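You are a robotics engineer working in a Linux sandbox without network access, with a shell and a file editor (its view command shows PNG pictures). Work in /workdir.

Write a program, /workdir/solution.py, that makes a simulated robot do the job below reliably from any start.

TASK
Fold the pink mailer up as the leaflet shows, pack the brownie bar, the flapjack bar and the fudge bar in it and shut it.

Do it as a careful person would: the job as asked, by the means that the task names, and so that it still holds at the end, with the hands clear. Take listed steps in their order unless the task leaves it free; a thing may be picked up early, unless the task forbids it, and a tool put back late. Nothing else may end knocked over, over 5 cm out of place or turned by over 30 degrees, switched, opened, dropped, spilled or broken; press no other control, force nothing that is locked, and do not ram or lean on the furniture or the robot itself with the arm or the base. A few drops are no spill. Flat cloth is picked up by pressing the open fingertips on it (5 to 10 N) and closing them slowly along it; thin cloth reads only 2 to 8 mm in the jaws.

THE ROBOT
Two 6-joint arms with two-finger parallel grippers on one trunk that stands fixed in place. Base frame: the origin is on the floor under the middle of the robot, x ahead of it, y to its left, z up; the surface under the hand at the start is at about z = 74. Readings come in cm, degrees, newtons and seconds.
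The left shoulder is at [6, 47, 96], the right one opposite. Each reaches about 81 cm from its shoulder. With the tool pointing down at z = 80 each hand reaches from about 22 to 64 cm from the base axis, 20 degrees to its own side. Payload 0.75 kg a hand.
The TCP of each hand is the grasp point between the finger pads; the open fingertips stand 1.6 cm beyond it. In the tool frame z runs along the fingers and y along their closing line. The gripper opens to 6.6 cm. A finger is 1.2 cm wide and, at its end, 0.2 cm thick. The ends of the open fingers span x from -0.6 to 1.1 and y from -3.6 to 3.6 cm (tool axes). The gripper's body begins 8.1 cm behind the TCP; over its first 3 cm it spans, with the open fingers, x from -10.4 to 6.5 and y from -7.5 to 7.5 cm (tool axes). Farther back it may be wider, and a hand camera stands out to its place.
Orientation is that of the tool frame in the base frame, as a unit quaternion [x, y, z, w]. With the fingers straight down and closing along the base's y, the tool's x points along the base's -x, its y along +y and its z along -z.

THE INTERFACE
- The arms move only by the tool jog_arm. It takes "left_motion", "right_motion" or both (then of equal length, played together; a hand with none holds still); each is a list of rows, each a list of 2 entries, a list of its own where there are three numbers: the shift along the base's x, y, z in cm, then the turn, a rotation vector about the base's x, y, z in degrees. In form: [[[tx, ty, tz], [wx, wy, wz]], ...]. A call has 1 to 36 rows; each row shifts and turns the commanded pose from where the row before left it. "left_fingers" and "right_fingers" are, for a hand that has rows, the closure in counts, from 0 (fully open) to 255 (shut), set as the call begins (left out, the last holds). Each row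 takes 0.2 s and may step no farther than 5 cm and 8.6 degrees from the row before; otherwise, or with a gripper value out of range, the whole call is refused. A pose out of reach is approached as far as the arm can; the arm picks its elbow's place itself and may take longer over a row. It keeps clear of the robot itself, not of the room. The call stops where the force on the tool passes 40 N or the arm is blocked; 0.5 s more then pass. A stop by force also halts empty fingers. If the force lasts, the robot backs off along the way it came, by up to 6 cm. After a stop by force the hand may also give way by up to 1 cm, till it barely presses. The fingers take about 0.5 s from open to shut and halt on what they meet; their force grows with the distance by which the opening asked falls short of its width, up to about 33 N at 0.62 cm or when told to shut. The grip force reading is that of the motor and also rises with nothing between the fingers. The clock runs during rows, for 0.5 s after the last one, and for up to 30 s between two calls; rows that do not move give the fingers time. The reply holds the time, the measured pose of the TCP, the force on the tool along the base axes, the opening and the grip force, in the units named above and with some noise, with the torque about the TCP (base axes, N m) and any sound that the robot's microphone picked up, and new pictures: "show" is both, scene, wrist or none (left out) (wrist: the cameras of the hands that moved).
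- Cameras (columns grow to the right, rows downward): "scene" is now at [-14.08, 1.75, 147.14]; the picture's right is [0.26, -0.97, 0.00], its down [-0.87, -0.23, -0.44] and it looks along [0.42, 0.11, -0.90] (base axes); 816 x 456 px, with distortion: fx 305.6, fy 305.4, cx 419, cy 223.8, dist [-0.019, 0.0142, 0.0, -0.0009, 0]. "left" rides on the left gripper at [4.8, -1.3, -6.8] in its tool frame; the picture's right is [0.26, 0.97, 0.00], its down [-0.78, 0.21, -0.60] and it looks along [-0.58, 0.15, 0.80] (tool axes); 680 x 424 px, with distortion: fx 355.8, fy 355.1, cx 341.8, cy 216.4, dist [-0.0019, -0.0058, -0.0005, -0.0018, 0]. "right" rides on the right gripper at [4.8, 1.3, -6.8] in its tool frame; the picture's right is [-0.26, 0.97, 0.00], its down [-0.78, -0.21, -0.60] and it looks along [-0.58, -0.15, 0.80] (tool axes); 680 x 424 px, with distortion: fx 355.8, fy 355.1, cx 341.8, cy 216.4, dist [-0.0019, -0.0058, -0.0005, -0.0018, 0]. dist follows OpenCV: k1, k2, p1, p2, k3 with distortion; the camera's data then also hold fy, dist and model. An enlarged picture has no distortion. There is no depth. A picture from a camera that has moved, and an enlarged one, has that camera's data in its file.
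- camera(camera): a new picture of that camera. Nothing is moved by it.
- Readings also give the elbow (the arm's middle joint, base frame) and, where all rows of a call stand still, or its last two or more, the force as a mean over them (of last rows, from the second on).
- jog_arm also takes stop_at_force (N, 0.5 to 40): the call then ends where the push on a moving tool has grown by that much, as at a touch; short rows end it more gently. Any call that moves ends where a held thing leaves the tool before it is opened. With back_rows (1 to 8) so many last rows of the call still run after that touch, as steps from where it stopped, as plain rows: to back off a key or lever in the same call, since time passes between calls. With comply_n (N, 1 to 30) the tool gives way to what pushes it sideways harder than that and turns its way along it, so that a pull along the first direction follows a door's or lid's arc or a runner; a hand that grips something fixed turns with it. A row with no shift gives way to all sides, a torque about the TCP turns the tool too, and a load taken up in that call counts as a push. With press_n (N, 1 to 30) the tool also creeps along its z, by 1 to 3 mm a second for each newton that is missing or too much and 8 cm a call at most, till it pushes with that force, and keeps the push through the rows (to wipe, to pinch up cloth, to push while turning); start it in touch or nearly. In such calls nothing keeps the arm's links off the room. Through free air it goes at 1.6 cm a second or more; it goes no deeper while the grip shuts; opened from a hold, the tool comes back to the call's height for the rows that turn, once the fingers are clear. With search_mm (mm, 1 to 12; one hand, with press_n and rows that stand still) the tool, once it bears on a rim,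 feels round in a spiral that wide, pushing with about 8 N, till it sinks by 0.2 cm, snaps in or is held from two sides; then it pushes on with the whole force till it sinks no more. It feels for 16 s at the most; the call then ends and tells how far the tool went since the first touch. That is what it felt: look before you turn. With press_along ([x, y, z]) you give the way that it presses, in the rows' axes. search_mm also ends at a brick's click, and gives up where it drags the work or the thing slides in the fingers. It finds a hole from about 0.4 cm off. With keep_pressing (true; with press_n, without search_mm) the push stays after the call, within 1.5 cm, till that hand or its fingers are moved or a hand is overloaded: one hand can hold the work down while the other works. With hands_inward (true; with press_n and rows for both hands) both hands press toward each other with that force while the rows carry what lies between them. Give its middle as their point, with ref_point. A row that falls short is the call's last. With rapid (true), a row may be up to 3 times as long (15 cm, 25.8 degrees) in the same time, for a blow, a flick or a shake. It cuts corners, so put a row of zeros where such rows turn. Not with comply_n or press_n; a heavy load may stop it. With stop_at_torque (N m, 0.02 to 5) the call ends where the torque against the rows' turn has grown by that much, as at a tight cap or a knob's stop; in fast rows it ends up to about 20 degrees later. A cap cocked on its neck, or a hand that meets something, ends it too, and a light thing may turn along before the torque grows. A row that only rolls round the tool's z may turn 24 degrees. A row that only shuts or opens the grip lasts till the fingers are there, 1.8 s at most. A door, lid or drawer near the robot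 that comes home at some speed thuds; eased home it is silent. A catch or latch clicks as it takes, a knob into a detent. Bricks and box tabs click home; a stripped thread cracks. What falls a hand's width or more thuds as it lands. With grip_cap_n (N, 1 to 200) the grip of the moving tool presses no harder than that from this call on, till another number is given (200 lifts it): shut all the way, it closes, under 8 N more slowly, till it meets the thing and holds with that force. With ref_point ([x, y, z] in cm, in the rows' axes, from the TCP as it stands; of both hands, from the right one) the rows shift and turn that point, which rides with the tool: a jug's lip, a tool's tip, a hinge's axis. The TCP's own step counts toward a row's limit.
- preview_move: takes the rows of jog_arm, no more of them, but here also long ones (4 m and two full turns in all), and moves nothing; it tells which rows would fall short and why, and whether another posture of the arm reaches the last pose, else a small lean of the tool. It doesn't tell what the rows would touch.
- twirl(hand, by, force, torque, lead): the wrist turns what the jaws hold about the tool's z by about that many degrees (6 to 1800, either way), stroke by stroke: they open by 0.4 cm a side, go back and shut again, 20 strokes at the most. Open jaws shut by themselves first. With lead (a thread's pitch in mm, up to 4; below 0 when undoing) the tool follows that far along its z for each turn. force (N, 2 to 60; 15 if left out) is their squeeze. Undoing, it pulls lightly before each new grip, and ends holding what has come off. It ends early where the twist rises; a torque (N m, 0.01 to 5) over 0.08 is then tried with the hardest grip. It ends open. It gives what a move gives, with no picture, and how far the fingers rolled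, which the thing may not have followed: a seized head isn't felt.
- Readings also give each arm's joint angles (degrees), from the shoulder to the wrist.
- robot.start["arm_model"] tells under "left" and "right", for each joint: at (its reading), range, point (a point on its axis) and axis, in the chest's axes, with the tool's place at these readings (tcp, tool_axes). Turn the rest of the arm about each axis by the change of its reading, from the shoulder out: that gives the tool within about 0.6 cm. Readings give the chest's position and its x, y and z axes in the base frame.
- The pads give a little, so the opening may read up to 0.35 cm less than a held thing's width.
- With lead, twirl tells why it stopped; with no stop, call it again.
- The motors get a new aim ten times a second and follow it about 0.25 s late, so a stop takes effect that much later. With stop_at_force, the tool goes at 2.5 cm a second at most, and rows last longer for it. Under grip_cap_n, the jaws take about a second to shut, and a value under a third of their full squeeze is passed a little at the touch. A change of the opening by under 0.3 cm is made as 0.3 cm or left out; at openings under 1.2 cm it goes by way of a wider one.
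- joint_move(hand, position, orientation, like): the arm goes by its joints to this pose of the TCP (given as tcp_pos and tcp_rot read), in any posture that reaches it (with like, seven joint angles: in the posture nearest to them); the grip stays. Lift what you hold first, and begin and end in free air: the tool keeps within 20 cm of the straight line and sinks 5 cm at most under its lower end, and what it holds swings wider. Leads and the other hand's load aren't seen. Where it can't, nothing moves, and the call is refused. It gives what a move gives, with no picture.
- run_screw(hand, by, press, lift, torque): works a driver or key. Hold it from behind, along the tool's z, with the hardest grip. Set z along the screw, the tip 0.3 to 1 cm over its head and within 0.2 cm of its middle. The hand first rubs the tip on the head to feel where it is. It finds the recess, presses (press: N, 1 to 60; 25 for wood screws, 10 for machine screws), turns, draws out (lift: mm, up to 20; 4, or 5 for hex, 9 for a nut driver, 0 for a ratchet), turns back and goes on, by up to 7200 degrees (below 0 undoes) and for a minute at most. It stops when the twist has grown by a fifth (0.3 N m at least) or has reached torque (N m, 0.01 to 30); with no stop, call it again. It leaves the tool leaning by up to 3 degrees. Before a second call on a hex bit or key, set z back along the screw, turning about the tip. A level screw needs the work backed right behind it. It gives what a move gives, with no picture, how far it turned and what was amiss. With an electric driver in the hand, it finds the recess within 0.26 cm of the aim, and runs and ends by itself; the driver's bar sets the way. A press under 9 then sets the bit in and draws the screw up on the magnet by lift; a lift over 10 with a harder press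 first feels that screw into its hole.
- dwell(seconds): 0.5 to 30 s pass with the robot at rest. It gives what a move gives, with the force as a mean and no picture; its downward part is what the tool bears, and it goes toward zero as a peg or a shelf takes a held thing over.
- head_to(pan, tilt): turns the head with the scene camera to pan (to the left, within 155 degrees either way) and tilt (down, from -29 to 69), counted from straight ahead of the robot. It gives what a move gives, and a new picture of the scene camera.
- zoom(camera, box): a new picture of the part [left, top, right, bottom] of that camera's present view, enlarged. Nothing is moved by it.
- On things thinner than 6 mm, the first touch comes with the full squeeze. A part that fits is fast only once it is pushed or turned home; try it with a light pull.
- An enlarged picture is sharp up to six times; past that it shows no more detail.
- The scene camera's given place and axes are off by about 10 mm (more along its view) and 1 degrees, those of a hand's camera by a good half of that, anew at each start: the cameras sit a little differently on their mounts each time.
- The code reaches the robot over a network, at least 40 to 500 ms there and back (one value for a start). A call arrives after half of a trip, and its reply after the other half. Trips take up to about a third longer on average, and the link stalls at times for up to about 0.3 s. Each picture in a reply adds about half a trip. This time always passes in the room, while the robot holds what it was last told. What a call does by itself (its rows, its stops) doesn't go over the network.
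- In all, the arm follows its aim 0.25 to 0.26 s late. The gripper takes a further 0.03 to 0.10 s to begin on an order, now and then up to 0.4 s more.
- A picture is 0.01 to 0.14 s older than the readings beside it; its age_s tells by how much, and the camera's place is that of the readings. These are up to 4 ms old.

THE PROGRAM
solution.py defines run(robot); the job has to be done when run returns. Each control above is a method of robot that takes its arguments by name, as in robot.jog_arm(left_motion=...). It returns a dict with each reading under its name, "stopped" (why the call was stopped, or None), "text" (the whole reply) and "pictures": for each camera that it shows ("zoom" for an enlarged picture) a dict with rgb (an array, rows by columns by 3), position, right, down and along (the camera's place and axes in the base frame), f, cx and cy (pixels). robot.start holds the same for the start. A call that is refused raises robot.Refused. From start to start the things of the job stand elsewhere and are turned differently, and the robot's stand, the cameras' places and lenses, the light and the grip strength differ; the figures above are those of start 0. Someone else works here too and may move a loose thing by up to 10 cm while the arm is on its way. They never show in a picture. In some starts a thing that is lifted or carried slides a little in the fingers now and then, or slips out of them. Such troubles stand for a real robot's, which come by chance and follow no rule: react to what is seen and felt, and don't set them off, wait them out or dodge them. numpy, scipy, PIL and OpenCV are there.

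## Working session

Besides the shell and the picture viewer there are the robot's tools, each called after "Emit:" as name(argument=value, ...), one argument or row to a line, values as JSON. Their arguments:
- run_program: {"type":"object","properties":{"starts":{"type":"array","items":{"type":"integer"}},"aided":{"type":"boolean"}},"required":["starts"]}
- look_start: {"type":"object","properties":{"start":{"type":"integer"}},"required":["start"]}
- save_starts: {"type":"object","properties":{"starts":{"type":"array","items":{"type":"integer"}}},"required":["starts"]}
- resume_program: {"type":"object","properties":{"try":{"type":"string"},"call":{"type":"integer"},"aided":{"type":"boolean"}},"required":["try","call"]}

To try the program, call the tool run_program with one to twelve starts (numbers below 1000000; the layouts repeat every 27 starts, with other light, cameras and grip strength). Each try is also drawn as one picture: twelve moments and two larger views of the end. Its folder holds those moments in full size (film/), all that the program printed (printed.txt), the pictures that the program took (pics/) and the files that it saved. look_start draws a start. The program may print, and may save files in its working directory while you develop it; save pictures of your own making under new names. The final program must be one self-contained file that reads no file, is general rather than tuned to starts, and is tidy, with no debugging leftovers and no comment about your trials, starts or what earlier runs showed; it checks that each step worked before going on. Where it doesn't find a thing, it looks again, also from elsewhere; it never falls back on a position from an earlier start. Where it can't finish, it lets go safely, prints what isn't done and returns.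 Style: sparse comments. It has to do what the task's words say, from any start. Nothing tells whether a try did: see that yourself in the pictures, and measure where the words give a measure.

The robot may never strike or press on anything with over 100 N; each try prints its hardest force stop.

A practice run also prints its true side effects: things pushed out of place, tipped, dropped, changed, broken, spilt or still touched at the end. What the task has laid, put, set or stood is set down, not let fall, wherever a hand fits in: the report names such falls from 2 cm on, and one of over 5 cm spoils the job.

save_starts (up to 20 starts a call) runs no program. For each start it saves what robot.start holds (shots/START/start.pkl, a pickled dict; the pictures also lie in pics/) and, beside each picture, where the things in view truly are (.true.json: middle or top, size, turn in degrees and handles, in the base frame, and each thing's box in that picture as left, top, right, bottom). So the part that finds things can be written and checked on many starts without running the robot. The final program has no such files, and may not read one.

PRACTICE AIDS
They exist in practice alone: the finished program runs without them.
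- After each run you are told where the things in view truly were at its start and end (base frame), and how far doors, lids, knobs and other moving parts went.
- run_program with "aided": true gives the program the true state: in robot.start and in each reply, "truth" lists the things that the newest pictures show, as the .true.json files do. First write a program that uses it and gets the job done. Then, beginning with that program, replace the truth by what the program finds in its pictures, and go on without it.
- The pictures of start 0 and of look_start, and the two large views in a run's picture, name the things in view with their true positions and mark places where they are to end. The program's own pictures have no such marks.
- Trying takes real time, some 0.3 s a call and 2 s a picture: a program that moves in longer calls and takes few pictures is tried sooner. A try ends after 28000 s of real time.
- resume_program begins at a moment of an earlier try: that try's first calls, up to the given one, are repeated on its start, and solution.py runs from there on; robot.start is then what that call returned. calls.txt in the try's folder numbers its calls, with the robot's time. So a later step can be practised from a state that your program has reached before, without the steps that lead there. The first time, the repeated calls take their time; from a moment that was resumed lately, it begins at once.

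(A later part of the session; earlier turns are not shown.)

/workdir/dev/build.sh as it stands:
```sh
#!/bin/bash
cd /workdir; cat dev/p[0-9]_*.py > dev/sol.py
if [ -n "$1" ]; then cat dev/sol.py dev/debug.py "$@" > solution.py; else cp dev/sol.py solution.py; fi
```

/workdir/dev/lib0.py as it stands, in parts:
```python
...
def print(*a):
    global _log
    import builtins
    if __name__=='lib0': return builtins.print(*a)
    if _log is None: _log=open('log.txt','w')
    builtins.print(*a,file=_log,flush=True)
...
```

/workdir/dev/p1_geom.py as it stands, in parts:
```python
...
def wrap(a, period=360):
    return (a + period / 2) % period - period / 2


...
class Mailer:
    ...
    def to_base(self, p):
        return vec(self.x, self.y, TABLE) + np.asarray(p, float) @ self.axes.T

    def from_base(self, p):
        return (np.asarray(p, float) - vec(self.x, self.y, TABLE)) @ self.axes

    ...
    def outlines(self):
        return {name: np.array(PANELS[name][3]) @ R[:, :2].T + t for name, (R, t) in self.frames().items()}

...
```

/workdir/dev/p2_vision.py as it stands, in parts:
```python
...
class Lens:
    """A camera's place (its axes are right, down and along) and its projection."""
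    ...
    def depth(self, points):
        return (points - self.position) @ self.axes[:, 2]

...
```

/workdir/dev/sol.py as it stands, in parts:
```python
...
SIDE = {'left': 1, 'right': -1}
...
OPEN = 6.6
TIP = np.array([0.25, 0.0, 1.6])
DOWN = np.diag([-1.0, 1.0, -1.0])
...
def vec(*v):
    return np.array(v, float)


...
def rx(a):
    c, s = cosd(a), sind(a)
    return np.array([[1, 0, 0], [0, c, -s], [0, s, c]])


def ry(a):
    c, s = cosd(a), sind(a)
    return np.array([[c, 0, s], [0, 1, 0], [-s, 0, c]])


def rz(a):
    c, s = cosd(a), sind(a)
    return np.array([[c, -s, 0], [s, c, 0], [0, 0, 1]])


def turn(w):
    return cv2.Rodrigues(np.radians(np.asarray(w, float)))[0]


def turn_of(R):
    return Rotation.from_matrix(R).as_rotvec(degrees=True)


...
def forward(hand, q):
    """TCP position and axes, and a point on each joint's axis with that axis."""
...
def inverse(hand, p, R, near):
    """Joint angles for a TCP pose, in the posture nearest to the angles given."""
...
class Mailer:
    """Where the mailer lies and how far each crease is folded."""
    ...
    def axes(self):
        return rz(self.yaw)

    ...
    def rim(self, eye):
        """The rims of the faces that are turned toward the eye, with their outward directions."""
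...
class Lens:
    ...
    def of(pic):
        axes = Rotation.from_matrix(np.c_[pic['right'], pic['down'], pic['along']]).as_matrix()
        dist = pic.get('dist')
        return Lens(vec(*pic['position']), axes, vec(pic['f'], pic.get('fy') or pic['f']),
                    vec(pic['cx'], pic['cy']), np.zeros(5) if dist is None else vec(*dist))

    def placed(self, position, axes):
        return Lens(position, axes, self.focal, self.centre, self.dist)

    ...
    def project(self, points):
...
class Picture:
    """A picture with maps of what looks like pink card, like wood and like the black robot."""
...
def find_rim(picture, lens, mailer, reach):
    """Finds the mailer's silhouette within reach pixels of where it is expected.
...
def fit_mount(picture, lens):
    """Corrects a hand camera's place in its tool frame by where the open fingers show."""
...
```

```bash
cd /workdir; cat /tmp/v.py; cat /tmp/e.py; python3 - <<'E'
import pickle
d=pickle.load(open('/tmp/cal.pkl','rb')); print(type(d), len(d)); print(d[0] if isinstance(d,list) else d)
s,D=pickle.load(open('runs/011_start11/out.pkl','rb'))
print({k:(v if k not in('pictures','truth','text') else '') for k,v in D[7][1].items()})
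print({k:v for k,v in D[6][1]['pictures']['left'].items() if k!='rgb'})
E
```

```text
import sys,pickle,time; sys.path.insert(0,'dev')
from sol import *
np.set_printoptions(precision=2,suppress=True,linewidth=200)
st,D=pickle.load(open('runs/011_start11/out.pkl','rb'))
M=Mailer(36.3,-4.7,-21);out=[]
def pose(r,h): return np.array(r[h+'_tcp_pos']),Rotation.from_quat(r[h+'_tcp_rot']).as_matrix()
for h in SIDE:
    P=Picture(st['pictures'][h]);p,R=pose(st,h)
    mount,n=fit_mount(P,P.lens.placed((P.lens.position-p)@R,R.T@P.lens.axes));print(h,mount.position,n)
    for r in [st]+[d[1] for d in D]:
        if h not in r['pictures']: continue
        P=Picture(r['pictures'][h]);p,R=pose(r,h);t=time.time()
        def model(x):
            Q=turn(x[3:])@R; return [(mount.placed(p+x[:3]+Q@mount.position,Q@mount.axes),M)]
        x,n=fit_rims([P],model,np.zeros(6),lambda x:np.r_[x[:3]/1.5,x[3:]/4],(50,35,24,16,8,4))
        qr=np.delete(r[h+'_joint angles'],2);q=inverse(h,p,R,qr);qt=inverse(h,p+x[:3],turn(x[3:])@R,qr)
        print(qr.round(0),x,n,qt-q,round(time.time()-t,1));out.append((h,q,x,n[0]))
pickle.dump(out,open('/tmp/cal.pkl','wb'))
import pickle
def run(robot):
    g=Rig(robot); D=[]; rng=np.random.default_rng(1)
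    def rec(r): D.append((dict(g.cmd),{k:v for k,v in r.items()}))
    rec(g.go(left=([30,38,100],DOWN),right=([30,-38,100],DOWN)))
    r=g.call('head_to',pan=0,tilt=52); pic=r['pictures']['scene']; rec(r)
    m=truth(robot.start)['pink mailer']; B=rz(m['yaw']+90); C=np.array(m['centre'][:2]+[74.])
    for p,w in (([8,0,0],120),([-3,12,0],65),([-3,-12,0],65),([20,0,0],65)):
        c=project(pic,C+B@np.array(p))[0]
        rec(g.call('zoom',camera='scene',box=[int(c[0]-w),int(c[1]-w*.62),int(c[0]+w),int(c[1]+w*.62)]))
    for i in range(26):
        T={}
        for h,s in (('left',1),('right',-1)):
            if i%3==0 or i==1:
                p=np.array([rng.uniform(28,40),s*rng.uniform(11,20)-2,rng.uniform(81,93)])
                R=rx(-s*rng.uniform(0,40))@ry(rng.uniform(-15,10))@rz(rng.uniform(-40,40)+(0 if i<14 else s*90))@DOWN
            else:
                p=g.cmd[h][0]+rng.normal(0,1,3)*[1,1,.7]; R=Rot.from_rotvec(rng.normal(0,3,3),degrees=True).as_matrix()@g.cmd[h][1]
            T[h]=(p,R)
        rec(g.go(**T,show='wrist' if i%3!=2 else 'none'))
    pickle.dump((dict(robot.start),D),open('out.pkl','wb'))
<class 'list'> 38
('left', array([ 5.65263981e+01,  3.87814110e+01,  4.51372258e+01, -3.08839418e-02,
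        9.75750482e+01,  5.61789523e+01]), array([ 0.56524496,  0.89032633, -0.88261321,  6.8535972 , -4.73126209,
        4.38975064]), 68)
{'stopped': None, 'text': '', 'time': 9.2, 'left_tcp_pos': [31.28, 16.92, 84.4], 'left_tcp_rot': [0.048, 0.982, -0.152, 0.105], 'left_contact_force': [0.2, 1.0, -6.5], 'left_torque': [-0.06, -0.08, -0.07], 'left_grip_width': 6.59, 'left_grip_force': 0.1, 'left_joint angles': [48.1, 10.2, 0.0, 125.4, 9.3, 23.7, 34.6], 'left_elbow': [13.5, 38.7, 124.49], 'right_tcp_pos': [30.5, -15.7, 89.53], 'right_tcp_rot': [-0.32, 0.943, 0.081, 0.052], 'right_contact_force': [6.3, 7.1, -2.2], 'right_torque': [-0.15, 0.04, -0.09], 'right_grip_width': 6.59, 'right_grip_force': 0.0, 'right_joint angles': [49.4, 9.2, 0.0, 112.1, 6.6, 49.2, 7.9], 'right_elbow': [12.89, -38.91, 124.69], "left joints allow a turn about the tool's z of": [210.0, -140.0], "right joints allow a turn about the tool's z of": [160.0, -180.0], 'chest position': [0.01, -0.03, 96.0], 'chest axes': [[1.0, 0.0, 0.0], [0.0, 1.0, 0.0], [0.0, 0.0, 1.0]], 'head pan, tilt': [0.1, 52.1], 'truth': '', 'pictures': ''}
{'position': array([27.83, 21.39, 88.49]), 'right': array([-0.1581,  0.7622, -0.6277]), 'down': array([0.7117, 0.5287, 0.4626]), 'along': array([ 0.6845, -0.3736, -0.6261]), 'f': 355.8, 'cx': 341.8, 'cy': 216.4, 'fy': 355.1, 'dist': array([-0.0019, -0.0058, -0.0005, -0.0018,  0.    ]), 'model': 'radial', 'age_s': 0.11}
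```

```bash
cd /workdir; cat > /tmp/g.py <<'E'
import sys,pickle; sys.path.insert(0,'dev')
from sol import *
np.set_printoptions(precision=2,suppress=True,linewidth=200)
d=pickle.load(open('/tmp/cal.pkl','rb'))
def grav(h,q):
    p,R,pts,ax=forward(h,q)
    ms=[(0.79,(pts[0]+pts[2])/2,1),(0.32,pts[2]+(pts[4]-pts[2])*.35,2),(0.41,pts[2]+(pts[4]-pts[2])*.8,3),(0.115,pts[4]+R[:,2]*4,4),(0.6,p+R@vec(-1,0,-10),5)]
    return np.array([sum(np.cross((c-pts[j])/100,[0,0,-9.81*m])@ax[j] for m,c,k in ms if k>=j) for j in range(6)])
for h,q,x,n in d:
    p,R=forward(h,q)[:2]
    qt=inverse(h,p+x[:3],turn(x[3:])@R,q)
    print(h[0],q.round(0),n,'dq',qt-q,'tau',grav(h,q)[1:], 'x',x)
E
python3 /tmp/g.py
```

```text
l [57. 39. 45. -0. 98. 56.] 68 dq [ 1.73  2.25 -1.9  -7.45  3.21  5.16] tau [ 7.63  3.4   0.05  0.02 -0.  ] x [ 0.57  0.89 -0.88  6.85 -4.73  4.39]
l [ 33.  14. 132.  82.  27. -43.] 109 dq [  2.38   2.15  -3.18 -10.68   3.11   8.85] tau [ 4.6   2.23 -0.14 -0.16  0.04] x [-1.62 -1.44 -0.74  2.13  3.14 -5.88]
l [ 48.  10. 125.   9.  24.  35.] 73 dq [ 0.78  2.78 -2.97 -4.78  4.36  2.73] tau [4.66 2.64 0.   0.26 0.02] x [ 0.01  0.02 -1.02  4.59  1.26 -1.97]
l [ 40.  23. 111.  39.  40.  17.] 61 dq [ 1.73  2.45 -3.59 -8.28  4.9   6.93] tau [ 5.7   2.59 -0.15  0.04  0.02] x [-0.79  0.15 -1.02  5.88  2.25 -3.16]
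l [ 36.  24. 111.  43.  43.  11.] 53 dq [ 1.94  2.62 -3.93 -8.43  5.14  7.45] tau [ 5.72  2.56 -0.18 -0.02  0.03] x [-0.96  0.06 -1.03  6.05  2.97 -3.47]
l [ 38.  23. 114.  43.  39.  30.] 36 dq [ 1.51  2.61 -3.88 -7.87  5.56  6.49] tau [ 5.56  2.43 -0.15 -0.01  0.02] x [-0.93  0.05 -0.9   5.2   3.22 -3.81]
l [ 37.  23. 114.  43.  40.  30.] 34 dq [ 1.71  2.52 -3.85 -8.16  5.41  7.1 ] tau [ 5.55  2.42 -0.15 -0.02  0.02] x [-0.97  0.03 -0.88  5.44  3.24 -3.62]
l [ 51.  24. 106.  13.  45.  57.] 46 dq [ 1.22  2.9  -4.42 -6.92  6.43  5.04] tau [ 5.86  2.71 -0.04  0.08  0.01] x [ 0.35  0.53 -0.6   6.99  0.   -1.42]
l [49. 32. 95. 17. 55. 52.] 49 dq [ 1.47  2.53 -4.19 -7.53  6.03  5.93] tau [ 6.52  2.72 -0.08 -0.    0.01] x [ 0.3   0.83 -0.51  7.73 -0.79 -1.24]
l [ 47.  15. 106.   8.  37.  80.] 82 dq [ 1.66  2.9  -2.7  -7.16  3.92  5.27] tau [5.58 3.18 0.   0.24 0.02] x [ 0.02  0.17 -1.4   6.05 -0.12 -0.63]
l [ 47.  12. 113.  -0.  29.  86.] 79 dq [ 1.3   3.   -2.68 -6.29  3.51  4.53] tau [5.23 3.09 0.05 0.29 0.03] x [ 0.24 -0.06 -1.3   5.02 -0.04 -0.6 ]
l [ 56.  18.  94. -10.  62. 174.] 41 dq [ 0.87  1.64 -1.42 -6.65  2.58  4.86] tau [ 5.86  3.16  0.1  -0.    0.01] x [ 1.18  0.81 -0.16  4.78 -3.99  1.92]
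l [ 56.  18.  93. -11.  63. 174.] 42 dq [ 0.75  1.64 -1.5  -6.36  2.69  4.71] tau [ 5.88  3.17  0.11 -0.    0.01] x [ 1.19  0.82 -0.12  4.66 -3.81  2.08]
l [ 45.  20. 101.  13.  66.  86.] 12 dq [ 0.02  0.76 -0.13 -5.08  1.31  2.18] tau [ 5.7   2.85 -0.06 -0.08 -0.01] x [ 0.65  1.55 -0.66  4.8  -1.6  -0.71]
l [ 46.  19. 103.  14.  62.  87.] 4 dq [ 0.19 -1.61  0.65 -3.25  2.48 -0.68] tau [ 5.65  2.84 -0.07 -0.05 -0.  ] x [-0.22  1.36  0.72  2.65 -0.84 -3.01]
l [ 52.  28.  92.  -9.  57. 110.] 30 dq [ 1.18  3.99 -6.3  -5.73  7.76  3.28] tau [6.45 2.96 0.12 0.01 0.01] x [ 1.13  0.18 -0.02  7.21 -1.67  0.66]
l [ 54.  30.  90. -13.  55. 115.] 49 dq [ 1.4   3.44 -4.79 -6.61  6.05  4.22] tau [6.64 2.97 0.15 0.02 0.01] x [ 1.09  0.22 -0.17  6.47 -3.22  0.92]
l [ 42.  26. 119.  75.  34.  87.] 18 dq [ 0.59  0.57 -0.4  -1.83  3.82 -0.84] tau [ 5.44  2.11 -0.18 -0.21 -0.02] x [-1.64 -0.35  0.02 -0.76  1.71 -4.81]
l [ 38.  26. 121.  78.  37.  79.] 21 dq [ 0.97  1.97 -0.84 -1.73  3.77 -0.79] tau [ 5.33  2.   -0.19 -0.25 -0.02] x [-1.87 -0.55 -0.7  -0.59  2.4  -4.97]
r [18. -5. 97. -0. 89. 18.] 20 dq [-0.7  -0.16 -0.75 -0.18  1.3  -1.38] tau [ 4.01  3.44  0.02  0.05 -0.  ] x [-0.06 -0.5   0.49 -0.26  0.33  0.68]
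r [42. 24. 94.  3. 65. 37.] 84 dq [ 0.6   0.48 -0.51 -1.51  0.7   0.42] tau [6.19 3.04 0.01 0.02 0.  ] x [-0.01 -0.04 -0.14 -1.47 -0.4   0.89]
r [ 49.   9. 112.   7.  49.   8.] 97 dq [ 0.37  0.99 -0.44 -1.57  0.14  0.26] tau [ 4.99  3.07 -0.04  0.16  0.01] x [ 0.16 -0.04 -0.51 -1.37 -0.52  0.95]
r [ 37.   7. 122.  26.  44.  47.] 75 dq [ 1.02  0.91 -0.43 -2.13 -0.36  0.69] tau [ 4.49  2.73 -0.11  0.07  0.02] x [-0.07  0.11 -0.53 -1.5  -0.71  1.62]
r [ 36.   5. 124.  24.  42.  47.] 69 dq [ 0.8   0.75 -0.77 -1.36  0.56  0.57] tau [ 4.34  2.77 -0.09  0.1   0.02] x [-0.11  0.25 -0.22 -1.03  0.04  1.3 ]
r [ 32.  16. 123.  52.  26. -37.] 87 dq [ 0.82  0.29 -0.41 -2.85 -0.03  2.21] tau [ 5.06  2.57 -0.14  0.07  0.02] x [-0.27  0.21 -0.23 -1.2  -0.04  1.03]
r [ 32.  17. 121.  47.  25. -24.] 80 dq [ 0.72  0.25 -0.39 -2.36  0.08  1.38] tau [ 5.2   2.61 -0.12  0.12  0.02] x [-0.22  0.23 -0.17 -1.03 -0.26  1.29]
r [ 44.   7. 128.  35.  27.  10.] 108 dq [ 0.55  0.75 -0.83 -2.3   0.29  1.32] tau [ 4.42  2.67 -0.09  0.17  0.03] x [ 0.03  0.18 -0.26 -1.1  -0.38  1.1 ]
r [ 47.   7. 128.  32.  26.  13.] 104 dq [ 0.43  0.81 -0.84 -2.04  0.33  1.24] tau [ 4.4   2.65 -0.08  0.19  0.02] x [ 0.07  0.18 -0.26 -0.98 -0.28  0.88]
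r [ 47.  14. 101.   6.  64.  69.] 80 dq [ 0.85  0.72  0.07 -1.8  -0.51  0.36] tau [ 5.48  3.11 -0.    0.03  0.  ] x [-0.01  0.04 -0.59 -1.34 -0.99  1.23]
r [45. 16. 99.  7. 65. 65.] 80 dq [ 0.65  0.76 -0.74 -1.3   0.41  0.49] tau [ 5.63  3.09 -0.02  0.01  0.  ] x [ 0.06  0.16 -0.24 -1.15 -0.5   0.76]
r [ 34.   6. 125.  38.  43.  97.] 41 dq [ 0.21  0.36  0.73  0.5  -1.17 -2.64] tau [ 4.28  2.68 -0.17 -0.01 -0.  ] x [-0.14 -0.05 -0.51 -0.02 -1.14  1.67]
r [ 35.   5. 126.  39.  42.  96.] 41 dq [-0.15  0.33  0.95  1.17 -1.13 -3.11] tau [ 4.2   2.69 -0.17 -0.   -0.  ] x [-0.11 -0.17 -0.52  0.25 -0.92  1.26]
r [ 49.  15. 104.  -1.  52. 170.] 75 dq [ 0.96 -0.45  1.49 -2.05 -1.71  0.59] tau [5.47 3.04 0.02 0.05 0.  ] x [-0.29 -0.05 -0.31 -0.56 -1.7   1.42]
r [ 48.  16. 104.  -1.  49. 173.] 72 dq [ 1.15 -0.32  1.01 -2.28 -1.22  0.54] tau [5.52 3.01 0.01 0.06 0.  ] x [-0.31  0.09 -0.19 -0.83 -1.74  1.81]
r [ 47.   7. 112.  -5.  47. 109.] 66 dq [ 1.29  1.01 -0.1  -2.61 -0.25  1.55] tau [4.82 3.12 0.08 0.13 0.01] x [-0.1   0.27 -0.58 -1.67 -1.04  1.08]
r [ 48.   8. 110.  -8.  50. 119.] 64 dq [ 1.41  1.26 -0.5  -2.63  0.26  1.29] tau [4.94 3.1  0.11 0.1  0.01] x [-0.09  0.35 -0.55 -2.01 -1.    1.38]
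r [ 44.  17. 117.  -2.  40. 124.] 41 dq [ 0.96  0.7  -0.46 -2.53  0.11  1.1 ] tau [5.09 2.51 0.04 0.04 0.01] x [ 0.06  0.16 -0.26 -1.45 -0.97  1.61]
r [ 43.  16. 120.   4.  35. 119.] 35 dq [ 0.82  0.67 -0.41 -2.49  0.07  0.94] tau [4.95 2.38 0.02 0.06 0.01] x [ 0.03  0.09 -0.29 -1.38 -0.81  1.71]
```

```bash
cd /workdir; cat > /tmp/g2.py <<'E'
import sys,pickle,time; sys.path.insert(0,'dev')
from sol import *
np.set_printoptions(precision=2,suppress=True,linewidth=200)
st,D=pickle.load(open('runs/011_start11/out.pkl','rb'))
cal=pickle.load(open('/tmp/cal.pkl','rb'))
M=Mailer(36.3,-4.7,-21)
def grav(h,q):
    p,R,pts,ax=forward(h,q)
    ms=[(0.79,(pts[0]+pts[2])/2,1),(0.32,pts[2]+(pts[4]-pts[2])*.35,2),(0.41,pts[2]+(pts[4]-pts[2])*.8,3),(0.115,pts[4]+R[:,2]*4,4),(0.6,p+R@vec(-1,0,-10),5)]
    return np.array([sum(np.cross((c-pts[j])/100,[0,0,-9.81*m])@ax[j] for m,c,k in ms if k>=j) for j in range(6)])
def pose(r,h): return np.array(r[h+'_tcp_pos']),Rotation.from_quat(r[h+'_tcp_rot']).as_matrix()
it=iter(cal);data={}
for h in SIDE:
    P=Picture(st['pictures'][h]);p,R=pose(st,h)
    nominal=P.lens.placed((P.lens.position-p)@R,R.T@P.lens.axes)
    mount,n=fit_mount(P,nominal);print(h,mount.position,nominal.position,turn_of(mount.axes@nominal.axes.T),n)
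    L=[]
    for r in [st]+[d[1] for d in D]:
        if h not in r['pictures']: continue
        P=Picture(r['pictures'][h]);p,R=pose(r,h);_,q,x,n=next(it)
        Q=turn(x[3:])@R; lens=mount.placed(p+x[:3]+Q@mount.position,Q@mount.axes)
        idx,px,nm=find_rim(P,lens,M,4)
        if len(idx)>25: L.append((q,M.rim(lens.position)[0][idx],px,nm,grav(h,q),p,R))
    data[h]=(mount,L)
pickle.dump(data,open('/tmp/cal2.pkl','wb'))
E
python3 /tmp/g2.py; cat > /tmp/g3.py <<'E'
import sys,pickle,time; sys.path.insert(0,'dev')
from sol import *
np.set_printoptions(precision=2,suppress=True,linewidth=200)
data=pickle.load(open('/tmp/cal2.pkl','rb'))
for mode in (0,1,2):
  for h in SIDE:
    mount,L=data[h]
    def lens(x,l,e=np.zeros(6)):
        q,pts,px,nm,g,p0,R0=l
        p,R=forward(h,q+x[:6]+(mode>0)*x[12:18]*g+(mode>1)*x[18:24]*np.tanh(g/0.03))[:2]
        p=p+e[:3];R=turn(e[3:])@R
        c=vec(0,0,1.0)
        Q=turn(x[6:9]); m=mount.placed(c+Q@(mount.position-c)+x[9:12],Q@mount.axes)
        return m.placed(p+R@m.position,R@m.axes)
    def miss(x,l,e=np.zeros(6)): return ((lens(x,l,e).project(l[1])-l[2])*l[3]).sum(1)
    def res(x): return np.r_[np.concatenate([miss(x,l)/3 for l in L]),x[:6]/4,x[6:9]/1,x[9:12]/0.1,x[12:18]/vec(1,.3,.3,3,3,3),x[18:]/1]
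    x=least_squares(res,np.zeros(24),loss='soft_l1').x
    print(mode,h,x[:6],'mount',x[6:12],'sag',x[12:18],'play',x[18:],'rms',np.sqrt(np.mean(np.concatenate([miss(x,l) for l in L])**2)))
    E=[least_squares(lambda e:np.r_[miss(x,l,e),e[:3]/.3,e[3:]/.7],np.zeros(6),loss='soft_l1').x for l in L]
    print('  ',np.std(E,0),np.abs(E).max(0))
    if mode==2:
        for l,e in zip(L,E): print('     ',l[0].round(0),e,np.std(miss(x,l,e)).round(2))
E
python3 /tmp/g3.py
```

```text
left [ 5.26 -1.06 -7.11] [ 4.73 -1.21 -6.78] [ 0.1  -0.32 -0.37] 60
right [ 4.18  1.36 -6.25] [ 4.81  1.37 -6.65] [ 0.14  0.08 -0.15] 60
0 left [ 1.51  2.14 -2.18 -7.26  3.65  5.28] mount [-1.42  0.67 -0.22  0.03 -0.51 -0.24] sag [0. 0. 0. 0. 0. 0.] play [0. 0. 0. 0. 0. 0.] rms 2.901413874626422
   [0.13 0.11 0.27 0.58 0.35 0.35] [0.32 0.27 0.77 1.46 0.89 0.57]
0 right [ 0.13  0.41 -0.32 -0.98  0.18 -0.24] mount [ 0.39  0.03 -0.01  0.06  0.11  0.18] sag [0. 0. 0. 0. 0. 0.] play [0. 0. 0. 0. 0. 0.] rms 1.5615558140809125
   [0.17 0.08 0.14 0.26 0.48 0.25] [0.51 0.17 0.27 0.53 1.19 0.75]
1 left [ 1.41  3.95 -4.25 -7.23  3.19  5.13] mount [-0.57  0.91 -0.2  -0.03 -0.2   0.5 ] sag [-0.   -0.49  0.99  2.59 -0.63  0.21] play [0. 0. 0. 0. 0. 0.] rms 1.9033290422122895
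   [0.08 0.12 0.22 0.73 0.34 0.28] [0.17 0.37 0.65 2.26 0.78 0.52]
1 right [ 0.18  0.86 -0.98 -1.04  0.1  -0.22] mount [ 0.26  0.03 -0.01  0.06  0.07  0.17] sag [-0.   -0.08  0.24  0.43  0.01 -0.58] play [0. 0. 0. 0. 0. 0.] rms 1.4882946768611836
   [0.15 0.08 0.12 0.3  0.44 0.27] [0.45 0.21 0.19 0.57 1.05 0.72]
2 left [ 1.35  4.07 -4.15 -7.27  3.33  4.99] mount [-0.67  0.58 -0.21  0.06 -0.18  0.38] sag [ 0.   -0.47  0.9  -4.32 -0.69 -1.14] play [-0.    0.18 -0.18  0.78 -0.07 -0.11] rms 1.6677771534361598
   [0.08 0.08 0.2  0.54 0.39 0.24] [0.22 0.28 0.55 1.71 0.78 0.4 ]
      [57. 39. 45. -0. 98. 56.] [ 0.22 -0.09 -0.55  0.27 -0.34 -0.4 ] 0.48
      [ 33.  14. 132.  82.  27. -43.] [-0.13  0.03  0.19  0.41 -0.08 -0.16] 0.74
      [ 48.  10. 125.   9.  24.  35.] [ 0.09  0.05  0.11 -0.48  0.62  0.03] 0.68
      [ 40.  23. 111.  39.  40.  17.] [ 0.02 -0.08  0.11  0.19  0.15  0.37] 0.94
      [ 36.  24. 111.  43.  43.  11.] [ 0.04 -0.17  0.12  0.31  0.45  0.35] 0.94
      [ 38.  23. 114.  43.  39.  30.] [-0.03 -0.08  0.22  0.17  0.75  0.14] 0.87
      [ 37.  23. 114.  43.  40.  30.] [-0.06 -0.09  0.25  0.23  0.66  0.34] 0.9
      [ 51.  24. 106.  13.  45.  57.] [ 0.02 -0.09  0.2   0.76  0.78  0.26] 0.72
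      [49. 32. 95. 17. 55. 52.] [ 0.03 -0.06  0.24  0.65  0.36  0.32] 0.79
      [ 47.  15. 106.   8.  37.  80.] [-0.12 -0.12 -0.09  0.33 -0.08  0.03] 0.63
      [ 47.  12. 113.  -0.  29.  86.] [ 0.04 -0.06 -0.06  0.22 -0.35 -0.  ] 0.69
      [ 56.  18.  94. -10.  62. 174.] [ 0.04 -0.02  0.12  0.1  -0.25  0.27] 0.46
      [ 56.  18.  93. -11.  63. 174.] [-0.01 -0.03  0.12  0.07 -0.13  0.35] 0.46
      [ 52.  28.  92.  -9.  57. 110.] [-0.   -0.28  0.04  1.71  0.51 -0.25] 0.86
      [ 54.  30.  90. -13.  55. 115.] [-0.04 -0.2  -0.16  1.56  0.15 -0.03] 0.59
2 right [ 0.22  1.01 -1.07 -1.1  -0.04 -0.14] mount [ 0.25  0.09 -0.01  0.05  0.07  0.14] sag [-0.   -0.12  0.3  -0.38 -1.09  0.23] play [-0.    0.06 -0.06  0.04  0.21 -0.11] rms 1.4462238439221506
   [0.14 0.08 0.11 0.29 0.42 0.27] [0.42 0.21 0.18 0.57 1.01 0.73]
      [42. 24. 94.  3. 65. 37.] [-0.1  -0.01  0.16 -0.37  0.06 -0.  ] 0.46
      [ 49.   9. 112.   7.  49.   8.] [ 0.09 -0.02 -0.1  -0.34  0.17 -0.03] 0.53
      [ 37.   7. 122.  26.  44.  47.] [-0.08  0.02 -0.11 -0.25 -0.5   0.39] 0.82
      [ 36.   5. 124.  24.  42.  47.] [-0.16  0.21  0.15 -0.01  0.17  0.05] 0.73
      [ 32.  16. 123.  52.  26. -37.] [-0.17  0.02  0.11 -0.22  0.26 -0.15] 0.51
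      [ 32.  17. 121.  47.  25. -24.] [-0.15  0.04  0.16 -0.01  0.04  0.11] 0.48
      [ 44.   7. 128.  35.  27.  10.] [ 0.04  0.03  0.11 -0.11  0.06 -0.1 ] 0.46
      [ 47.   7. 128.  32.  26.  13.] [ 0.07  0.02  0.1  -0.02  0.22 -0.32] 0.5
      [ 47.  14. 101.   6.  64.  69.] [-0.11  0.01 -0.13 -0.03 -0.49  0.36] 0.67
      [45. 16. 99.  7. 65. 65.] [-0.08  0.15  0.09 -0.04 -0.16 -0.11] 0.59
      [ 34.   6. 125.  38.  43.  97.] [-0.23 -0.05 -0.06  0.37 -0.71  0.54] 0.89
      [ 35.   5. 126.  39.  42.  96.] [-0.16 -0.14 -0.08  0.55 -0.51  0.12] 0.86
      [ 49.  15. 104.  -1.  52. 170.] [-0.41 -0.02  0.    0.08 -1.    0.4 ] 0.77
      [ 48.  16. 104.  -1.  49. 173.] [-0.42  0.09  0.13 -0.13 -1.01  0.73] 0.76
      [ 47.   7. 112.  -5.  47. 109.] [-0.28  0.1  -0.18 -0.39 -0.67  0.18] 0.7
      [ 48.   8. 110.  -8.  50. 119.] [-0.27  0.14 -0.17 -0.53 -0.59  0.47] 0.68
      [ 44.  17. 117.  -2.  40. 124.] [-0.14  0.04  0.02 -0.56 -0.69  0.35] 0.84
      [ 43.  16. 120.   4.  35. 119.] [-0.15 -0.04 -0.   -0.57 -0.54  0.38] 0.87
```

```bash
cd /workdir; cat > /tmp/f.py <<'E'
import sys,pickle,time; sys.path.insert(0,'dev')
from sol import *
np.set_printoptions(precision=2,suppress=True,linewidth=200)
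st,D=pickle.load(open('runs/011_start11/out.pkl','rb'))
def pose(r,h): return np.array(r[h+'_tcp_pos']),Rotation.from_quat(r[h+'_tcp_rot']).as_matrix()
for h in SIDE:
    prev=None
    for c,r in D:
        qr=np.delete(r[h+'_joint angles'],2)
        qc=inverse(h,*c[h],qr); q=inverse(h,*pose(r,h),qr)
        if prev is not None and np.abs(qc-prev).max()>0.01: print(h[0],q.round(0),'d',(qc-prev).round(1),'e',q-qc, r[h+'_contact_force'])
        prev=qc
E
python3 /tmp/f.py
```

```text
Traceback (most recent call last):
  File "/tmp/f.py", line 9, in <module>
    qr=np.delete(r[h+'_joint angles'],2)
                 ~^^^^^^^^^^^^^^^^^^^
KeyError: 'left_joint angles'
```

```bash
cd /workdir; sed -i "s/    for c,r in D:/    for c,r in D:\n        if h+'_joint angles' not in r: continue/" /tmp/f.py; python3 /tmp/f.py
```

```text
l [ 33.  14. 132.  82.  27. -43.] d [ 13.4  34.3   9.3  80.6 -51.5 -62.9] e [-0.54 -1.83  2.09  0.87  0.57 -0.77] [-5.5, 4.1, 3.4]
l [ 48.  10. 125.   9.  24.  35.] d [ 14.6  -4.8  -6.5 -73.6  -1.8  79.1] e [-0.43 -1.09  2.27  2.07 -0.8  -1.96] [0.2, 1.0, -6.5]
l [ 53.  10. 126.   6.  23.  44.] d [ 5.2 -0.3  1.1 -2.  -1.7  7.6] e [-0.22 -1.25  1.27  0.55 -0.2  -0.83] [5.7, -5.5, -3.3]
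l [ 40.  23. 111.  39.  40.  17.] d [-14.1  14.2 -15.2  33.2  17.7 -27.3] e [ 0.24 -2.17  2.4   0.49 -0.62 -0.09] [-7.9, 4.7, 2.3]
l [ 36.  24. 111.  43.  43.  11.] d [-3.1  0.6 -0.5  3.8  3.7 -6.3] e [-0.07 -2.11  2.46  0.6  -0.79 -0.2 ] [-6.8, 5.6, 2.1]
l [ 35.  25. 111.  49.  44.   2.] d [-1.8  1.3  1.   5.8  0.5 -8.3] e [-0.01 -2.1   1.81  0.92 -0.78 -0.7 ] [1.5, -1.5, 3.3]
l [ 38.  23. 114.  43.  39.  30.] d [ 3.8 -3.   3.4 -5.2 -4.3 27.7] e [-0.03 -0.88  1.42  0.26 -0.92  0.16] [7.2, -5.1, -6.0]
l [ 37.  23. 114.  43.  40.  30.] d [-1.9  1.2 -0.9  0.4  1.1 -0.3] e [ 0.6  -2.08  2.29 -0.11 -1.19  0.48] [-4.7, 2.8, 0.6]
l [ 38.  23. 116.  44.  35.  31.] d [ 1.2  0.1  2.1  0.6 -5.   1.3] e [ 0.14 -2.06  1.8   0.42 -1.18 -0.37] [2.6, -1.6, 1.9]
l [ 51.  24. 106.  13.  45.  57.] d [ 12.8   0.1 -10.4 -30.1   9.7  26. ] e [-0.09 -2.02  2.44 -0.3  -1.38  0.08] [-5.5, 7.7, 1.8]
l [49. 32. 95. 17. 55. 52.] d [ -2.3   9.  -11.9   3.8  10.8  -5.5] e [ 0.37 -2.36  3.16 -0.39 -1.73  0.61] [-7.0, 7.3, 3.0]
l [48. 32. 96. 19. 53. 47.] d [-0.2 -1.4  3.1  1.8 -3.1 -5.1] e [ 0.24 -0.76  1.42 -0.47 -0.69  0.64] [6.1, -7.9, -3.0]
l [ 47.  15. 106.   8.  37.  80.] d [ -2.3 -18.3  10.   -9.2 -16.2  32. ] e [ 0.74 -0.29  0.86 -1.76 -0.24  1.56] [7.8, -7.4, -2.3]
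l [ 47.  12. 113.  -0.  29.  86.] d [ 1.1 -3.   7.5 -7.7 -8.9  4.8] e [ 0.25 -0.3   0.42 -2.23  0.36  2.29] [8.3, -6.4, -2.1]
l [ 45.  12. 112.   1.  28.  83.] d [-2.4  2.2 -2.3  2.2 -0.3 -3.7] e [ 0.8  -1.63  1.96 -3.04 -0.35  3.3 ] [-7.8, 5.2, 0.9]
l [ 56.  18.  94. -10.  62. 174.] d [ 10.9   5.2 -18.7 -10.7  36.2 108.3] e [  0.09  -1.31   2.39  -3.68  -2.02 -14.31] [-4.5, 9.5, -0.7]
l [ 56.  18.  93. -11.  63. 174.] d [ 3.9 -0.5  0.2 -9.8 -0.3  7.7] e [ -3.82  -0.62   1.72   5.33  -1.36 -21.98] [-1.3, 7.4, 0.3]
l [ 54.  20.  90.  -9.  62. 169.] d [-2.2  1.7 -3.3  1.8 -1.8 -6.4] e [ -3.46  -0.54   1.7    5.54  -0.82 -20.08] [-7.9, 8.6, -1.1]
l [ 45.  20. 101.  13.  66.  86.] d [ -9.7  -3.2  15.1  26.6  -1.4 -86.1] e [ -2.24   2.51  -2.66   0.68   5.1  -16.79] [0.4, -1.4, 3.8]
l [ 46.  19. 103.  14.  62.  87.] d [ 1.5 -1.7  1.9  1.3 -4.6  1. ] e [ -2.64   3.75  -2.87   0.46   5.76 -17.32] [8.5, -6.5, -1.9]
l [ 46.  20. 102.  14.  61.  88.] d [ 0.1  2.3 -1.8 -0.7 -0.8  1. ] e [ -2.72   2.36  -1.8    0.94   5.43 -17.27] [-5.6, 7.6, 0.6]
l [ 52.  28.  92.  -9.  57. 110.] d [  5.6   8.4  -9.6 -25.8  -3.5  24.2] e [ -2.82   1.69  -1.71   3.82   4.44 -19.3 ] [-6.3, 8.7, 0.4]
l [ 54.  30.  90. -13.  55. 115.] d [ 2.1  2.8 -2.5 -5.2 -1.5  5.3] e [ -2.72   1.36  -1.56   4.67   4.5  -19.98] [-6.6, 8.8, 1.2]
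l [ 53.  36.  82. -14.  58. 107.] d [-2.4  4.8 -7.5  0.4  2.7 -9.1] e [ -1.86   1.91  -2.32   3.64   5.   -18.43] [-8.5, 9.0, 0.7]
l [ 42.  26. 119.  75.  34.  87.] d [ -8.2 -11.1  36.1  92.3 -25.7 -19.9] e [ -4.05   3.19  -0.86   0.11   6.65 -18.53] [6.4, -6.9, -6.0]
l [ 38.  26. 121.  78.  37.  79.] d [-3.7 -0.1  2.2  4.5  2.8 -9.2] e [ -4.37   3.25  -1.09  -1.45   6.53 -17.02] [6.6, -5.1, -5.9]
r [42. 24. 94.  3. 65. 37.] d [ 21.4  42.7 -28.6   3.7 -11.9  16.8] e [-0.04 -0.91  1.79 -0.72 -0.51 -0.  ] [-6.6, -7.1, 0.1]
r [ 49.   9. 112.   7.  49.   8.] d [  7.8 -15.8  19.8   2.9 -16.5 -29.5] e [-0.34  0.36  0.47 -0.08 -0.28  0.35] [6.3, 7.1, -2.2]
r [ 43.   9. 113.  17.  47.  -7.] d [ -6.9   0.3   1.3  10.4  -2.5 -15.1] e [ 0.16 -0.02  0.39 -0.14 -0.1   0.56] [5.6, 5.7, 1.1]
r [ 37.   7. 122.  26.  44.  47.] d [-6.6 -1.6  9.4 10.3 -2.6 52.4] e [ 0.79 -0.05  0.15 -1.75 -0.08  1.62] [6.2, 5.5, -2.9]
r [ 36.   5. 124.  24.  42.  47.] d [-1.1 -2.4  1.7 -2.  -2.6  0.3] e [ 0.78  0.3   0.13 -1.29  0.01  1.71] [6.1, 5.1, -2.6]
r [ 35.   8. 123.  27.  43.  46.] d [-0.6  3.8 -2.2  3.3  1.5 -1.4] e [ 0.59 -1.23  1.25 -1.76 -0.48  1.77] [-7.1, -3.8, 0.6]
r [ 32.  16. 123.  52.  26. -37.] d [ -3.1   7.6  -0.5  23.4 -17.6 -80.7] e [ 0.04 -0.86  1.27  0.44  0.07 -0.46] [-6.1, -2.7, 4.6]
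r [ 32.  17. 121.  47.  25. -24.] d [ 0.7  1.  -2.5 -7.  -0.2 14.5] e [-0.28 -0.83  1.76  1.71 -0.71 -2.01] [-5.2, -4.3, 1.6]
r [ 35.  16. 122.  47.  19. -20.] d [ 2.4 -2.   2.2  1.  -5.7  4. ] e [-0.09  0.42  0.67  1.03 -0.32 -1.48] [6.9, 3.0, -5.1]
r [ 44.   7. 128.  35.  27.  10.] d [  9.5  -8.    6.2 -10.1   8.5  26.9] e [ 0.27 -0.21  0.55 -1.11 -0.75  1.41] [6.4, 5.7, -4.3]
r [ 47.   7. 128.  32.  26.  13.] d [ 3.1  0.3  0.6 -3.4 -1.8  3.6] e [ 0.1  -0.52  0.39 -0.92 -0.27  0.92] [3.8, 2.4, 0.2]
r [ 44.   7. 133.  49.  23.  -6.] d [ -3.2  -0.3   4.6  17.3  -3.  -19.4] e [ 0.32 -0.14  0.2  -1.03 -0.46  1.08] [3.7, 4.1, -0.9]
r [ 47.  14. 101.   6.  64.  69.] d [  2.5   7.4 -32.9 -43.3  40.8  75.7] e [ 0.31 -0.63  1.23 -0.77 -0.13  0.76] [-6.0, -7.2, -1.4]
r [45. 16. 99.  7. 65. 65.] d [-2.1  1.9 -1.8  2.2  1.4 -4.8] e [ 0.89 -0.63  1.23 -1.32 -0.3   1.37] [-7.3, -5.8, 0.8]
r [ 45.  16. 102.   8.  59.  67.] d [-0.  -0.8  3.9  1.1 -6.4  2.1] e [ 0.78  0.34  0.25 -1.29  0.13  0.64] [5.5, 4.8, 0.2]
r [ 34.   6. 125.  38.  43.  97.] d [-12.8 -12.2  27.4  36.8 -19.9  31.7] e [ 1.92  1.96 -4.17 -8.31  3.65 -0.77] [6.9, 5.6, -3.7]
r [ 35.   5. 126.  39.  42.  96.] d [ 2.7 -1.2  2.   3.5 -1.6 -7.2] e [  0.43   2.1   -5.03 -10.97   3.88   5.16] [6.2, 4.8, -1.6]
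r [ 31.   5. 126.  42.  41.  89.] d [-3.6  1.1 -0.2  3.4 -0.4 -6.6] e [  0.65   1.29  -4.78 -11.09   3.43   4.88] [-0.6, 0.1, 3.7]
r [ 49.  15. 104.  -1.  52. 170.] d [ 19.4   8.  -21.9 -56.3   5.9  95.7] e [-1.72  3.21 -5.63  1.75  8.26 -9.07] [-5.3, -7.9, 0.2]
r [ 48.  16. 104.  -1.  49. 173.] d [-1.   1.2  1.5  0.5 -3.   3.3] e [-1.37  2.89 -6.5   1.78  8.97 -9.45] [0.8, 1.8, 4.2]
r [ 49.  17. 103.  -1.  52. 175.] d [ 4.4  3.3 -4.9 -3.4  6.8  7.1] e [ -4.79   1.19  -2.89   4.94   4.51 -15.07] [-5.6, -7.3, 1.0]
r [ 47.   7. 112.  -5.  47. 109.] d [ -4.3 -12.6  11.    1.3  -6.1 -72.1] e [-2.52  3.16 -4.67 -0.21  6.35 -8.85] [6.3, 8.0, -1.4]
r [ 48.   8. 110.  -8.  50. 119.] d [ 2.5  3.  -3.1 -4.6  3.2 12.5] e [ -3.49   1.7   -3.43   1.17   5.71 -11.39] [-4.9, -7.3, 0.0]
r [ 48.  11. 106.  -8.  53. 121.] d [ 0.1  2.9 -3.7  0.2  2.7  2.5] e [ -3.53   1.78  -3.5    1.27   5.88 -11.24] [-5.7, -7.3, -0.1]
r [ 44.  17. 117.  -2.  40. 124.] d [ -5.2   5.8  11.8   6.3 -14.1   2.5] e [ -3.13   1.32  -4.79   0.87   7.44 -11.51] [0.8, 1.6, 4.5]
r [ 43.  16. 120.   4.  35. 119.] d [-0.8 -1.3  3.4  6.7 -5.2 -7. ] e [-3.19  2.4  -4.53 -0.17  7.35 -9.68] [5.5, 6.7, -4.8]
```

```bash
cd /workdir; cat runs/011_start11/calls.txt | head -8 | cut -c1-250; cat > dev/p3_motion.py <<'E'


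# ---------------------------------------------------------------- moving

JOINT_SPREAD = vec(1.5, 1.5, 2.0, 4.0, 3.0, 4.0)
MOUNT_SPREAD = vec(0.1, 0.1, 0.1, 0.5, 0.5, 0.5)
LOCAL_SPREAD = vec(0.15, 0.15, 0.2, 0.5, 0.5, 0.5)


def between(a, b, share):
    return a[0] + share * (b[0] - a[0]), turn(share * turn_of(b[1] @ a[1].T)) @ a[1]


class Arm:
    """One arm. Its poses are those of the point between the ends of the fingers, as they truly lie."""

    def __init__(self, hand, start):
        self.hand, self.side = hand, SIDE[hand]
        self.offsets, self.local = np.zeros(6), np.zeros(6)
        self.friction, self.sag = vec(0, 0.45, 0.45, 0, 0, 0), np.zeros(6)
        self.drag = np.zeros(6)
        self.mount = None
        self.read(start)
        self.settle()

    def read(self, reply):
        if self.hand + '_tcp_pos' in reply:
            self.tcp = vec(*reply[self.hand + '_tcp_pos']), Rotation.from_quat(reply[self.hand + '_tcp_rot']).as_matrix()
            self.joints = inverse(self.hand, *self.tcp, np.delete(reply[self.hand + '_joint angles'], 2))
            self.width = reply[self.hand + '_grip_width']
            self.squeeze = reply[self.hand + '_grip_force']
            self.force = vec(*reply[self.hand + '_contact_force'])

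    def settle(self):
        """Takes the measured pose as the commanded one."""
        self.aim, self.wanted, self.drag = self.tcp, self.joints, np.zeros(6)

    def pose_at(self, joints, offsets=None, local=None):
        local = self.local if local is None else local
        p, R = forward(self.hand, joints + (self.offsets if offsets is None else offsets))[:2]
        return p + R @ TIP + local[:3], turn(local[3:]) @ R

    def joints_for(self, pose, near):
        R = turn(-self.local[3:]) @ pose[1]
        return inverse(self.hand, pose[0] - self.local[:3] - R @ TIP, R, near + self.offsets) - self.offsets

    @property
    def pose(self):
        return self.pose_at(self.joints)

    @property
    def goal(self):
        return self.pose_at(self.wanted)

    def lens(self, pose, mount=None):
        mount = mount or self.mount
        return mount.placed(pose[0] + pose[1] @ (mount.position - TIP), pose[1] @ mount.axes)

    def row(self, pose):
        """The row that leads on to this pose, with a lead in each joint that makes up for its friction."""
        joints = self.joints_for(pose, self.wanted)
        self.drag = np.clip(self.drag + (joints - self.wanted) / 0.12, -1, 1)
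        aim = forward(self.hand, joints + self.friction * self.drag - self.sag)[:2]
        row = [(aim[0] - self.aim[0]).tolist(), turn_of(aim[1] @ self.aim[1].T).tolist()]
        self.aim, self.wanted = aim, joints
        return row


def closure(width):
    return int(round(np.clip(255 * (1 - width / OPEN), 0, 255)))


class Rig:
    """The robot with both arms."""

    def __init__(self, robot):
        self.robot = robot
        self.arms = {hand: Arm(hand, robot.start) for hand in SIDE}

    def call(self, name, **arguments):
        reply = getattr(self.robot, name)(**arguments)
        for arm in self.arms.values():
            arm.read(reply)
        return reply

    def jump(self, arm, pose):
        """Goes by the joints, after which the commanded pose is known exactly."""
        joints = arm.joints_for(pose, arm.wanted)
        p, R = forward(arm.hand, joints)[:2]
        self.call('joint_move', hand=arm.hand, position=p.tolist(), orientation=Rotation.from_matrix(R).as_quat().tolist(),
                  like=np.insert(joints, 2, 0).tolist())
        arm.aim, arm.wanted, arm.drag = (p, R), joints, np.zeros(6)

    def move(self, paths, step=3.0, widths=None, rest=0, **options):
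        """Leads each arm through its list of poses; the lists are of one length and played together."""
        poses = {arm: [] for arm in paths}
        last = {arm: arm.goal for arm in paths}
        for leg in zip(*paths.values()):
            leg = dict(zip(paths, leg))
            n = int(np.ceil(max(max(np.linalg.norm(leg[arm][0] - last[arm][0]) / step,
                                    np.linalg.norm(turn_of(leg[arm][1] @ last[arm][1].T)) / min(3 * step + 1, 6.5), 0.1)
                                for arm in paths)))
            for arm in paths:
                poses[arm] += [between(last[arm], leg[arm], (k + 1) / n) for k in range(n)]
            last = leg
        for arm in paths:
            poses[arm] += [last[arm]] * rest
        count = len(next(iter(poses.values())))
        show = options.pop('show', None)
        for first in range(0, count, 36):
            arguments = dict(options)
            if show and first + 36 >= count:
                arguments['show'] = show
            for arm in paths:
                arguments[arm.hand + '_motion'] = [arm.row(pose) for pose in poses[arm][first:first + 36]]
                if widths and arm in widths and not first:
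                    arguments[arm.hand + '_fingers'] = closure(widths[arm])
            reply = self.call('jog_arm', **arguments)
            if reply['stopped'] or any('out of reach' in key for key in reply):
                for arm in paths:
                    arm.settle()
                break
        return reply
E
cat > dev/debug.py <<'E'


# ======================= debugging =======================
import builtins, pickle, os, time
np.set_printoptions(precision=2, suppress=True, linewidth=200)
_log = None
def print(*a):
    global _log
    if _log is None: _log = open('log.txt', 'w')
    builtins.print(*a, file=_log, flush=True)
SHORT={'front wall':'F','back wall':'B','lid':'Lid','tuck flap':'T','left front ear':'lfe','right front ear':'rfe','left back ear':'lbe','right back ear':'rbe','left outer wall':'lo','left wall top':'lt','left inner wall':'li','right outer wall':'ro','right wall top':'rt','right inner wall':'ri','left lid wing':'lw','right lid wing':'rw'}
LONG={'front wall':'front','back wall':'back','lid':'lid','tuck flap':'tuck'}
for _s in SIDE:
    LONG.update({f'{_s} front ear':f'{_s} front ear',f'{_s} back ear':f'{_s} back ear',f'{_s} outer wall':f'{_s} outer',f'{_s} wall top':f'{_s} top',f'{_s} inner wall':f'{_s} inner',f'{_s} lid wing':f'{_s} wing'})
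DBG=dict(n=0,truth={},time=0,pic=0,quiet=False)
def truth_line(T):
    m=T.get('pink mailer')
    return (f"[{m['centre']} {wrap(m['yaw']+90):.0f} t{m['tilt']}] " if m else '')+' '.join(f"{v}={T['pink mailer '+k]['now']:.0f}" for k,v in SHORT.items() if 'pink mailer '+k in T and abs(T['pink mailer '+k]['now'])>=0.5)
def true_mailer():
    T=DBG['truth']; m=T['pink mailer']
    return Mailer(*m['centre'][:2],wrap(m['yaw']+90),{v:T['pink mailer '+k]['now'] for k,v in LONG.items() if 'pink mailer '+k in T})
_call=Rig.call
def _dbg_call(self,name,**k):
    r=_call(self,name,**k); DBG['n']+=1; DBG['time']=r.get('time',DBG['time'])
    s=f"#{DBG['n']} t{DBG['time']:.0f} {name[:4]}"
    M=getattr(self,'mailer',None)
    for h,a in self.arms.items():
        if h+'_motion' in k or k.get('hand')==h:
            p=a.pose[0]; e=p-a.goal[0]
            if M: p=M.from_base(p); e=e@M.axes
            s+=f" | {h[0]} {p} e{e} F{(a.force@M.axes if M else a.force).round(0)} w{a.width:.2f}/{a.squeeze:.0f}"
    if r.get('stopped'): s+=' STOP '+r['stopped'][:90]
    for key in r:
        if 'out of reach' in key: s+=' !!'+key[:30]+str(r[key])[:80]
        if 'sound' in key or 'heard' in key: s+=f' {key}:{r[key]}'
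    if r.get('pictures') and r.get('truth'):
        T={t['name']:t for t in r['truth']}; DBG['truth'].update(T); s+='\n      ## '+truth_line(T)
    if not DBG['quiet'] or r.get('stopped'): print(s)
    return r
Rig.call=_dbg_call
def checkpoint(rig,name):
    robot=rig.robot; rig.robot=None
    pickle.dump((rig,dict(DBG)),open(f'ck_{name}.pkl','wb')); rig.robot=robot
    print(f'=== checkpoint {name} at call',DBG['n'])
class _U(pickle.Unpickler):
    def find_class(self,m,n):
        return globals()[n] if n in globals() and isinstance(globals()[n],type) and 'numpy' not in m and 'scipy' not in m else super().find_class(m,n)
def restore(robot,path):
    rig,d=_U(open(path,'rb')).load(); DBG.update(d); rig.robot=robot
    return rig
import sys as _sys, types as _types
if __name__ not in _sys.modules:
    _m=_types.ModuleType(__name__); _sys.modules[__name__]=_m
_sys.modules[__name__].__dict__.update({k:v for k,v in globals().items() if isinstance(v,type)})
def draw(picture,lens,mailer,name):
    im=np.ascontiguousarray(picture.rgb).copy()
    for o in mailer.outlines().values():
        for a,b in zip(o,np.roll(o,-1,0)):
            P=a+(b-a)*np.linspace(0,1,12)[:,None]; P=P[lens.depth(P)>2]
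            if len(P)>1: cv2.polylines(im,[np.round(lens.project(P)*8).astype(np.int32)],False,(0,255,0),1,cv2.LINE_AA,3)
    cv2.imwrite(f"{DBG['n']:03d}_{name}.png",im[...,::-1])
def snap(rig,centre=(0,0,3),w=70,name='z'):
    """scene zoom round a point of the mailer frame"""
    if 'scene' not in DBG: DBG['scene']=Lens.of(rig.call('camera',camera='scene')['pictures']['scene'])
    c=DBG['scene'].project(rig.mailer.to_base(centre))[0]
    return rig.call('zoom',camera='scene',box=[int(c[0]-w),int(c[1]-w*.62),int(c[0]+w),int(c[1]+w*.62)])
E
cat > /tmp/e.py <<'E'
def run(robot):
    g=Rig(robot); L,R=g.arms['left'],g.arms['right']
    DBG['truth'].update({t['name']:t for t in robot.start['truth']})
    M=g.mailer=true_mailer()
    views=[]; log=[]
    for a in (L,R):
        P=Picture(robot.start['pictures'][a.hand]); p,Q=a.tcp
        a.mount,n=fit_mount(P,P.lens.placed((P.lens.position-p)@Q,Q.T@P.lens.axes))
    for a in (L,R):
        g.jump(a,(vec(28,a.side*20,95),DOWN))
        print(a.joints-a.wanted)
    DBG['scene']=Lens.of(g.call('head_to',pan=0,tilt=48)['pictures']['scene'])
    for X,Y,Z,lean,pitch,roll in ((-6,14,18,10,0,25),(-8,12,10,20,8,0),(0,17,8,5,0,-30),(2,14,9,35,-5,30),(-3,20,9,10,5,70),(-4,12,8,25,0,-60)):
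        r=g.move({a:[(M.to_base((X,a.side*Y,Z)),rx(-a.side*lean)@ry(pitch)@rz(-a.side*roll)@DOWN)] for a in (L,R)},show='wrist',rest=2)
        for a in (L,R):
            print(a.hand,a.joints.round(0),a.drag,a.joints-a.wanted)
            views.append((a.hand,a.joints,r['pictures'][a.hand]))
    pickle.dump((views,{h:a.mount.__dict__ for h,a in g.arms.items()}),open('views.pkl','wb'))
    checkpoint(g,'a')
E
dev/build.sh /tmp/e.py
```

```text
1 3.0 s jog_arm
2 4.2 s head_to
3 4.3 s zoom
4 4.4 s zoom
5 4.5 s zoom
6 4.5 s zoom
7 7.1 s jog_arm
8 9.2 s jog_arm
```

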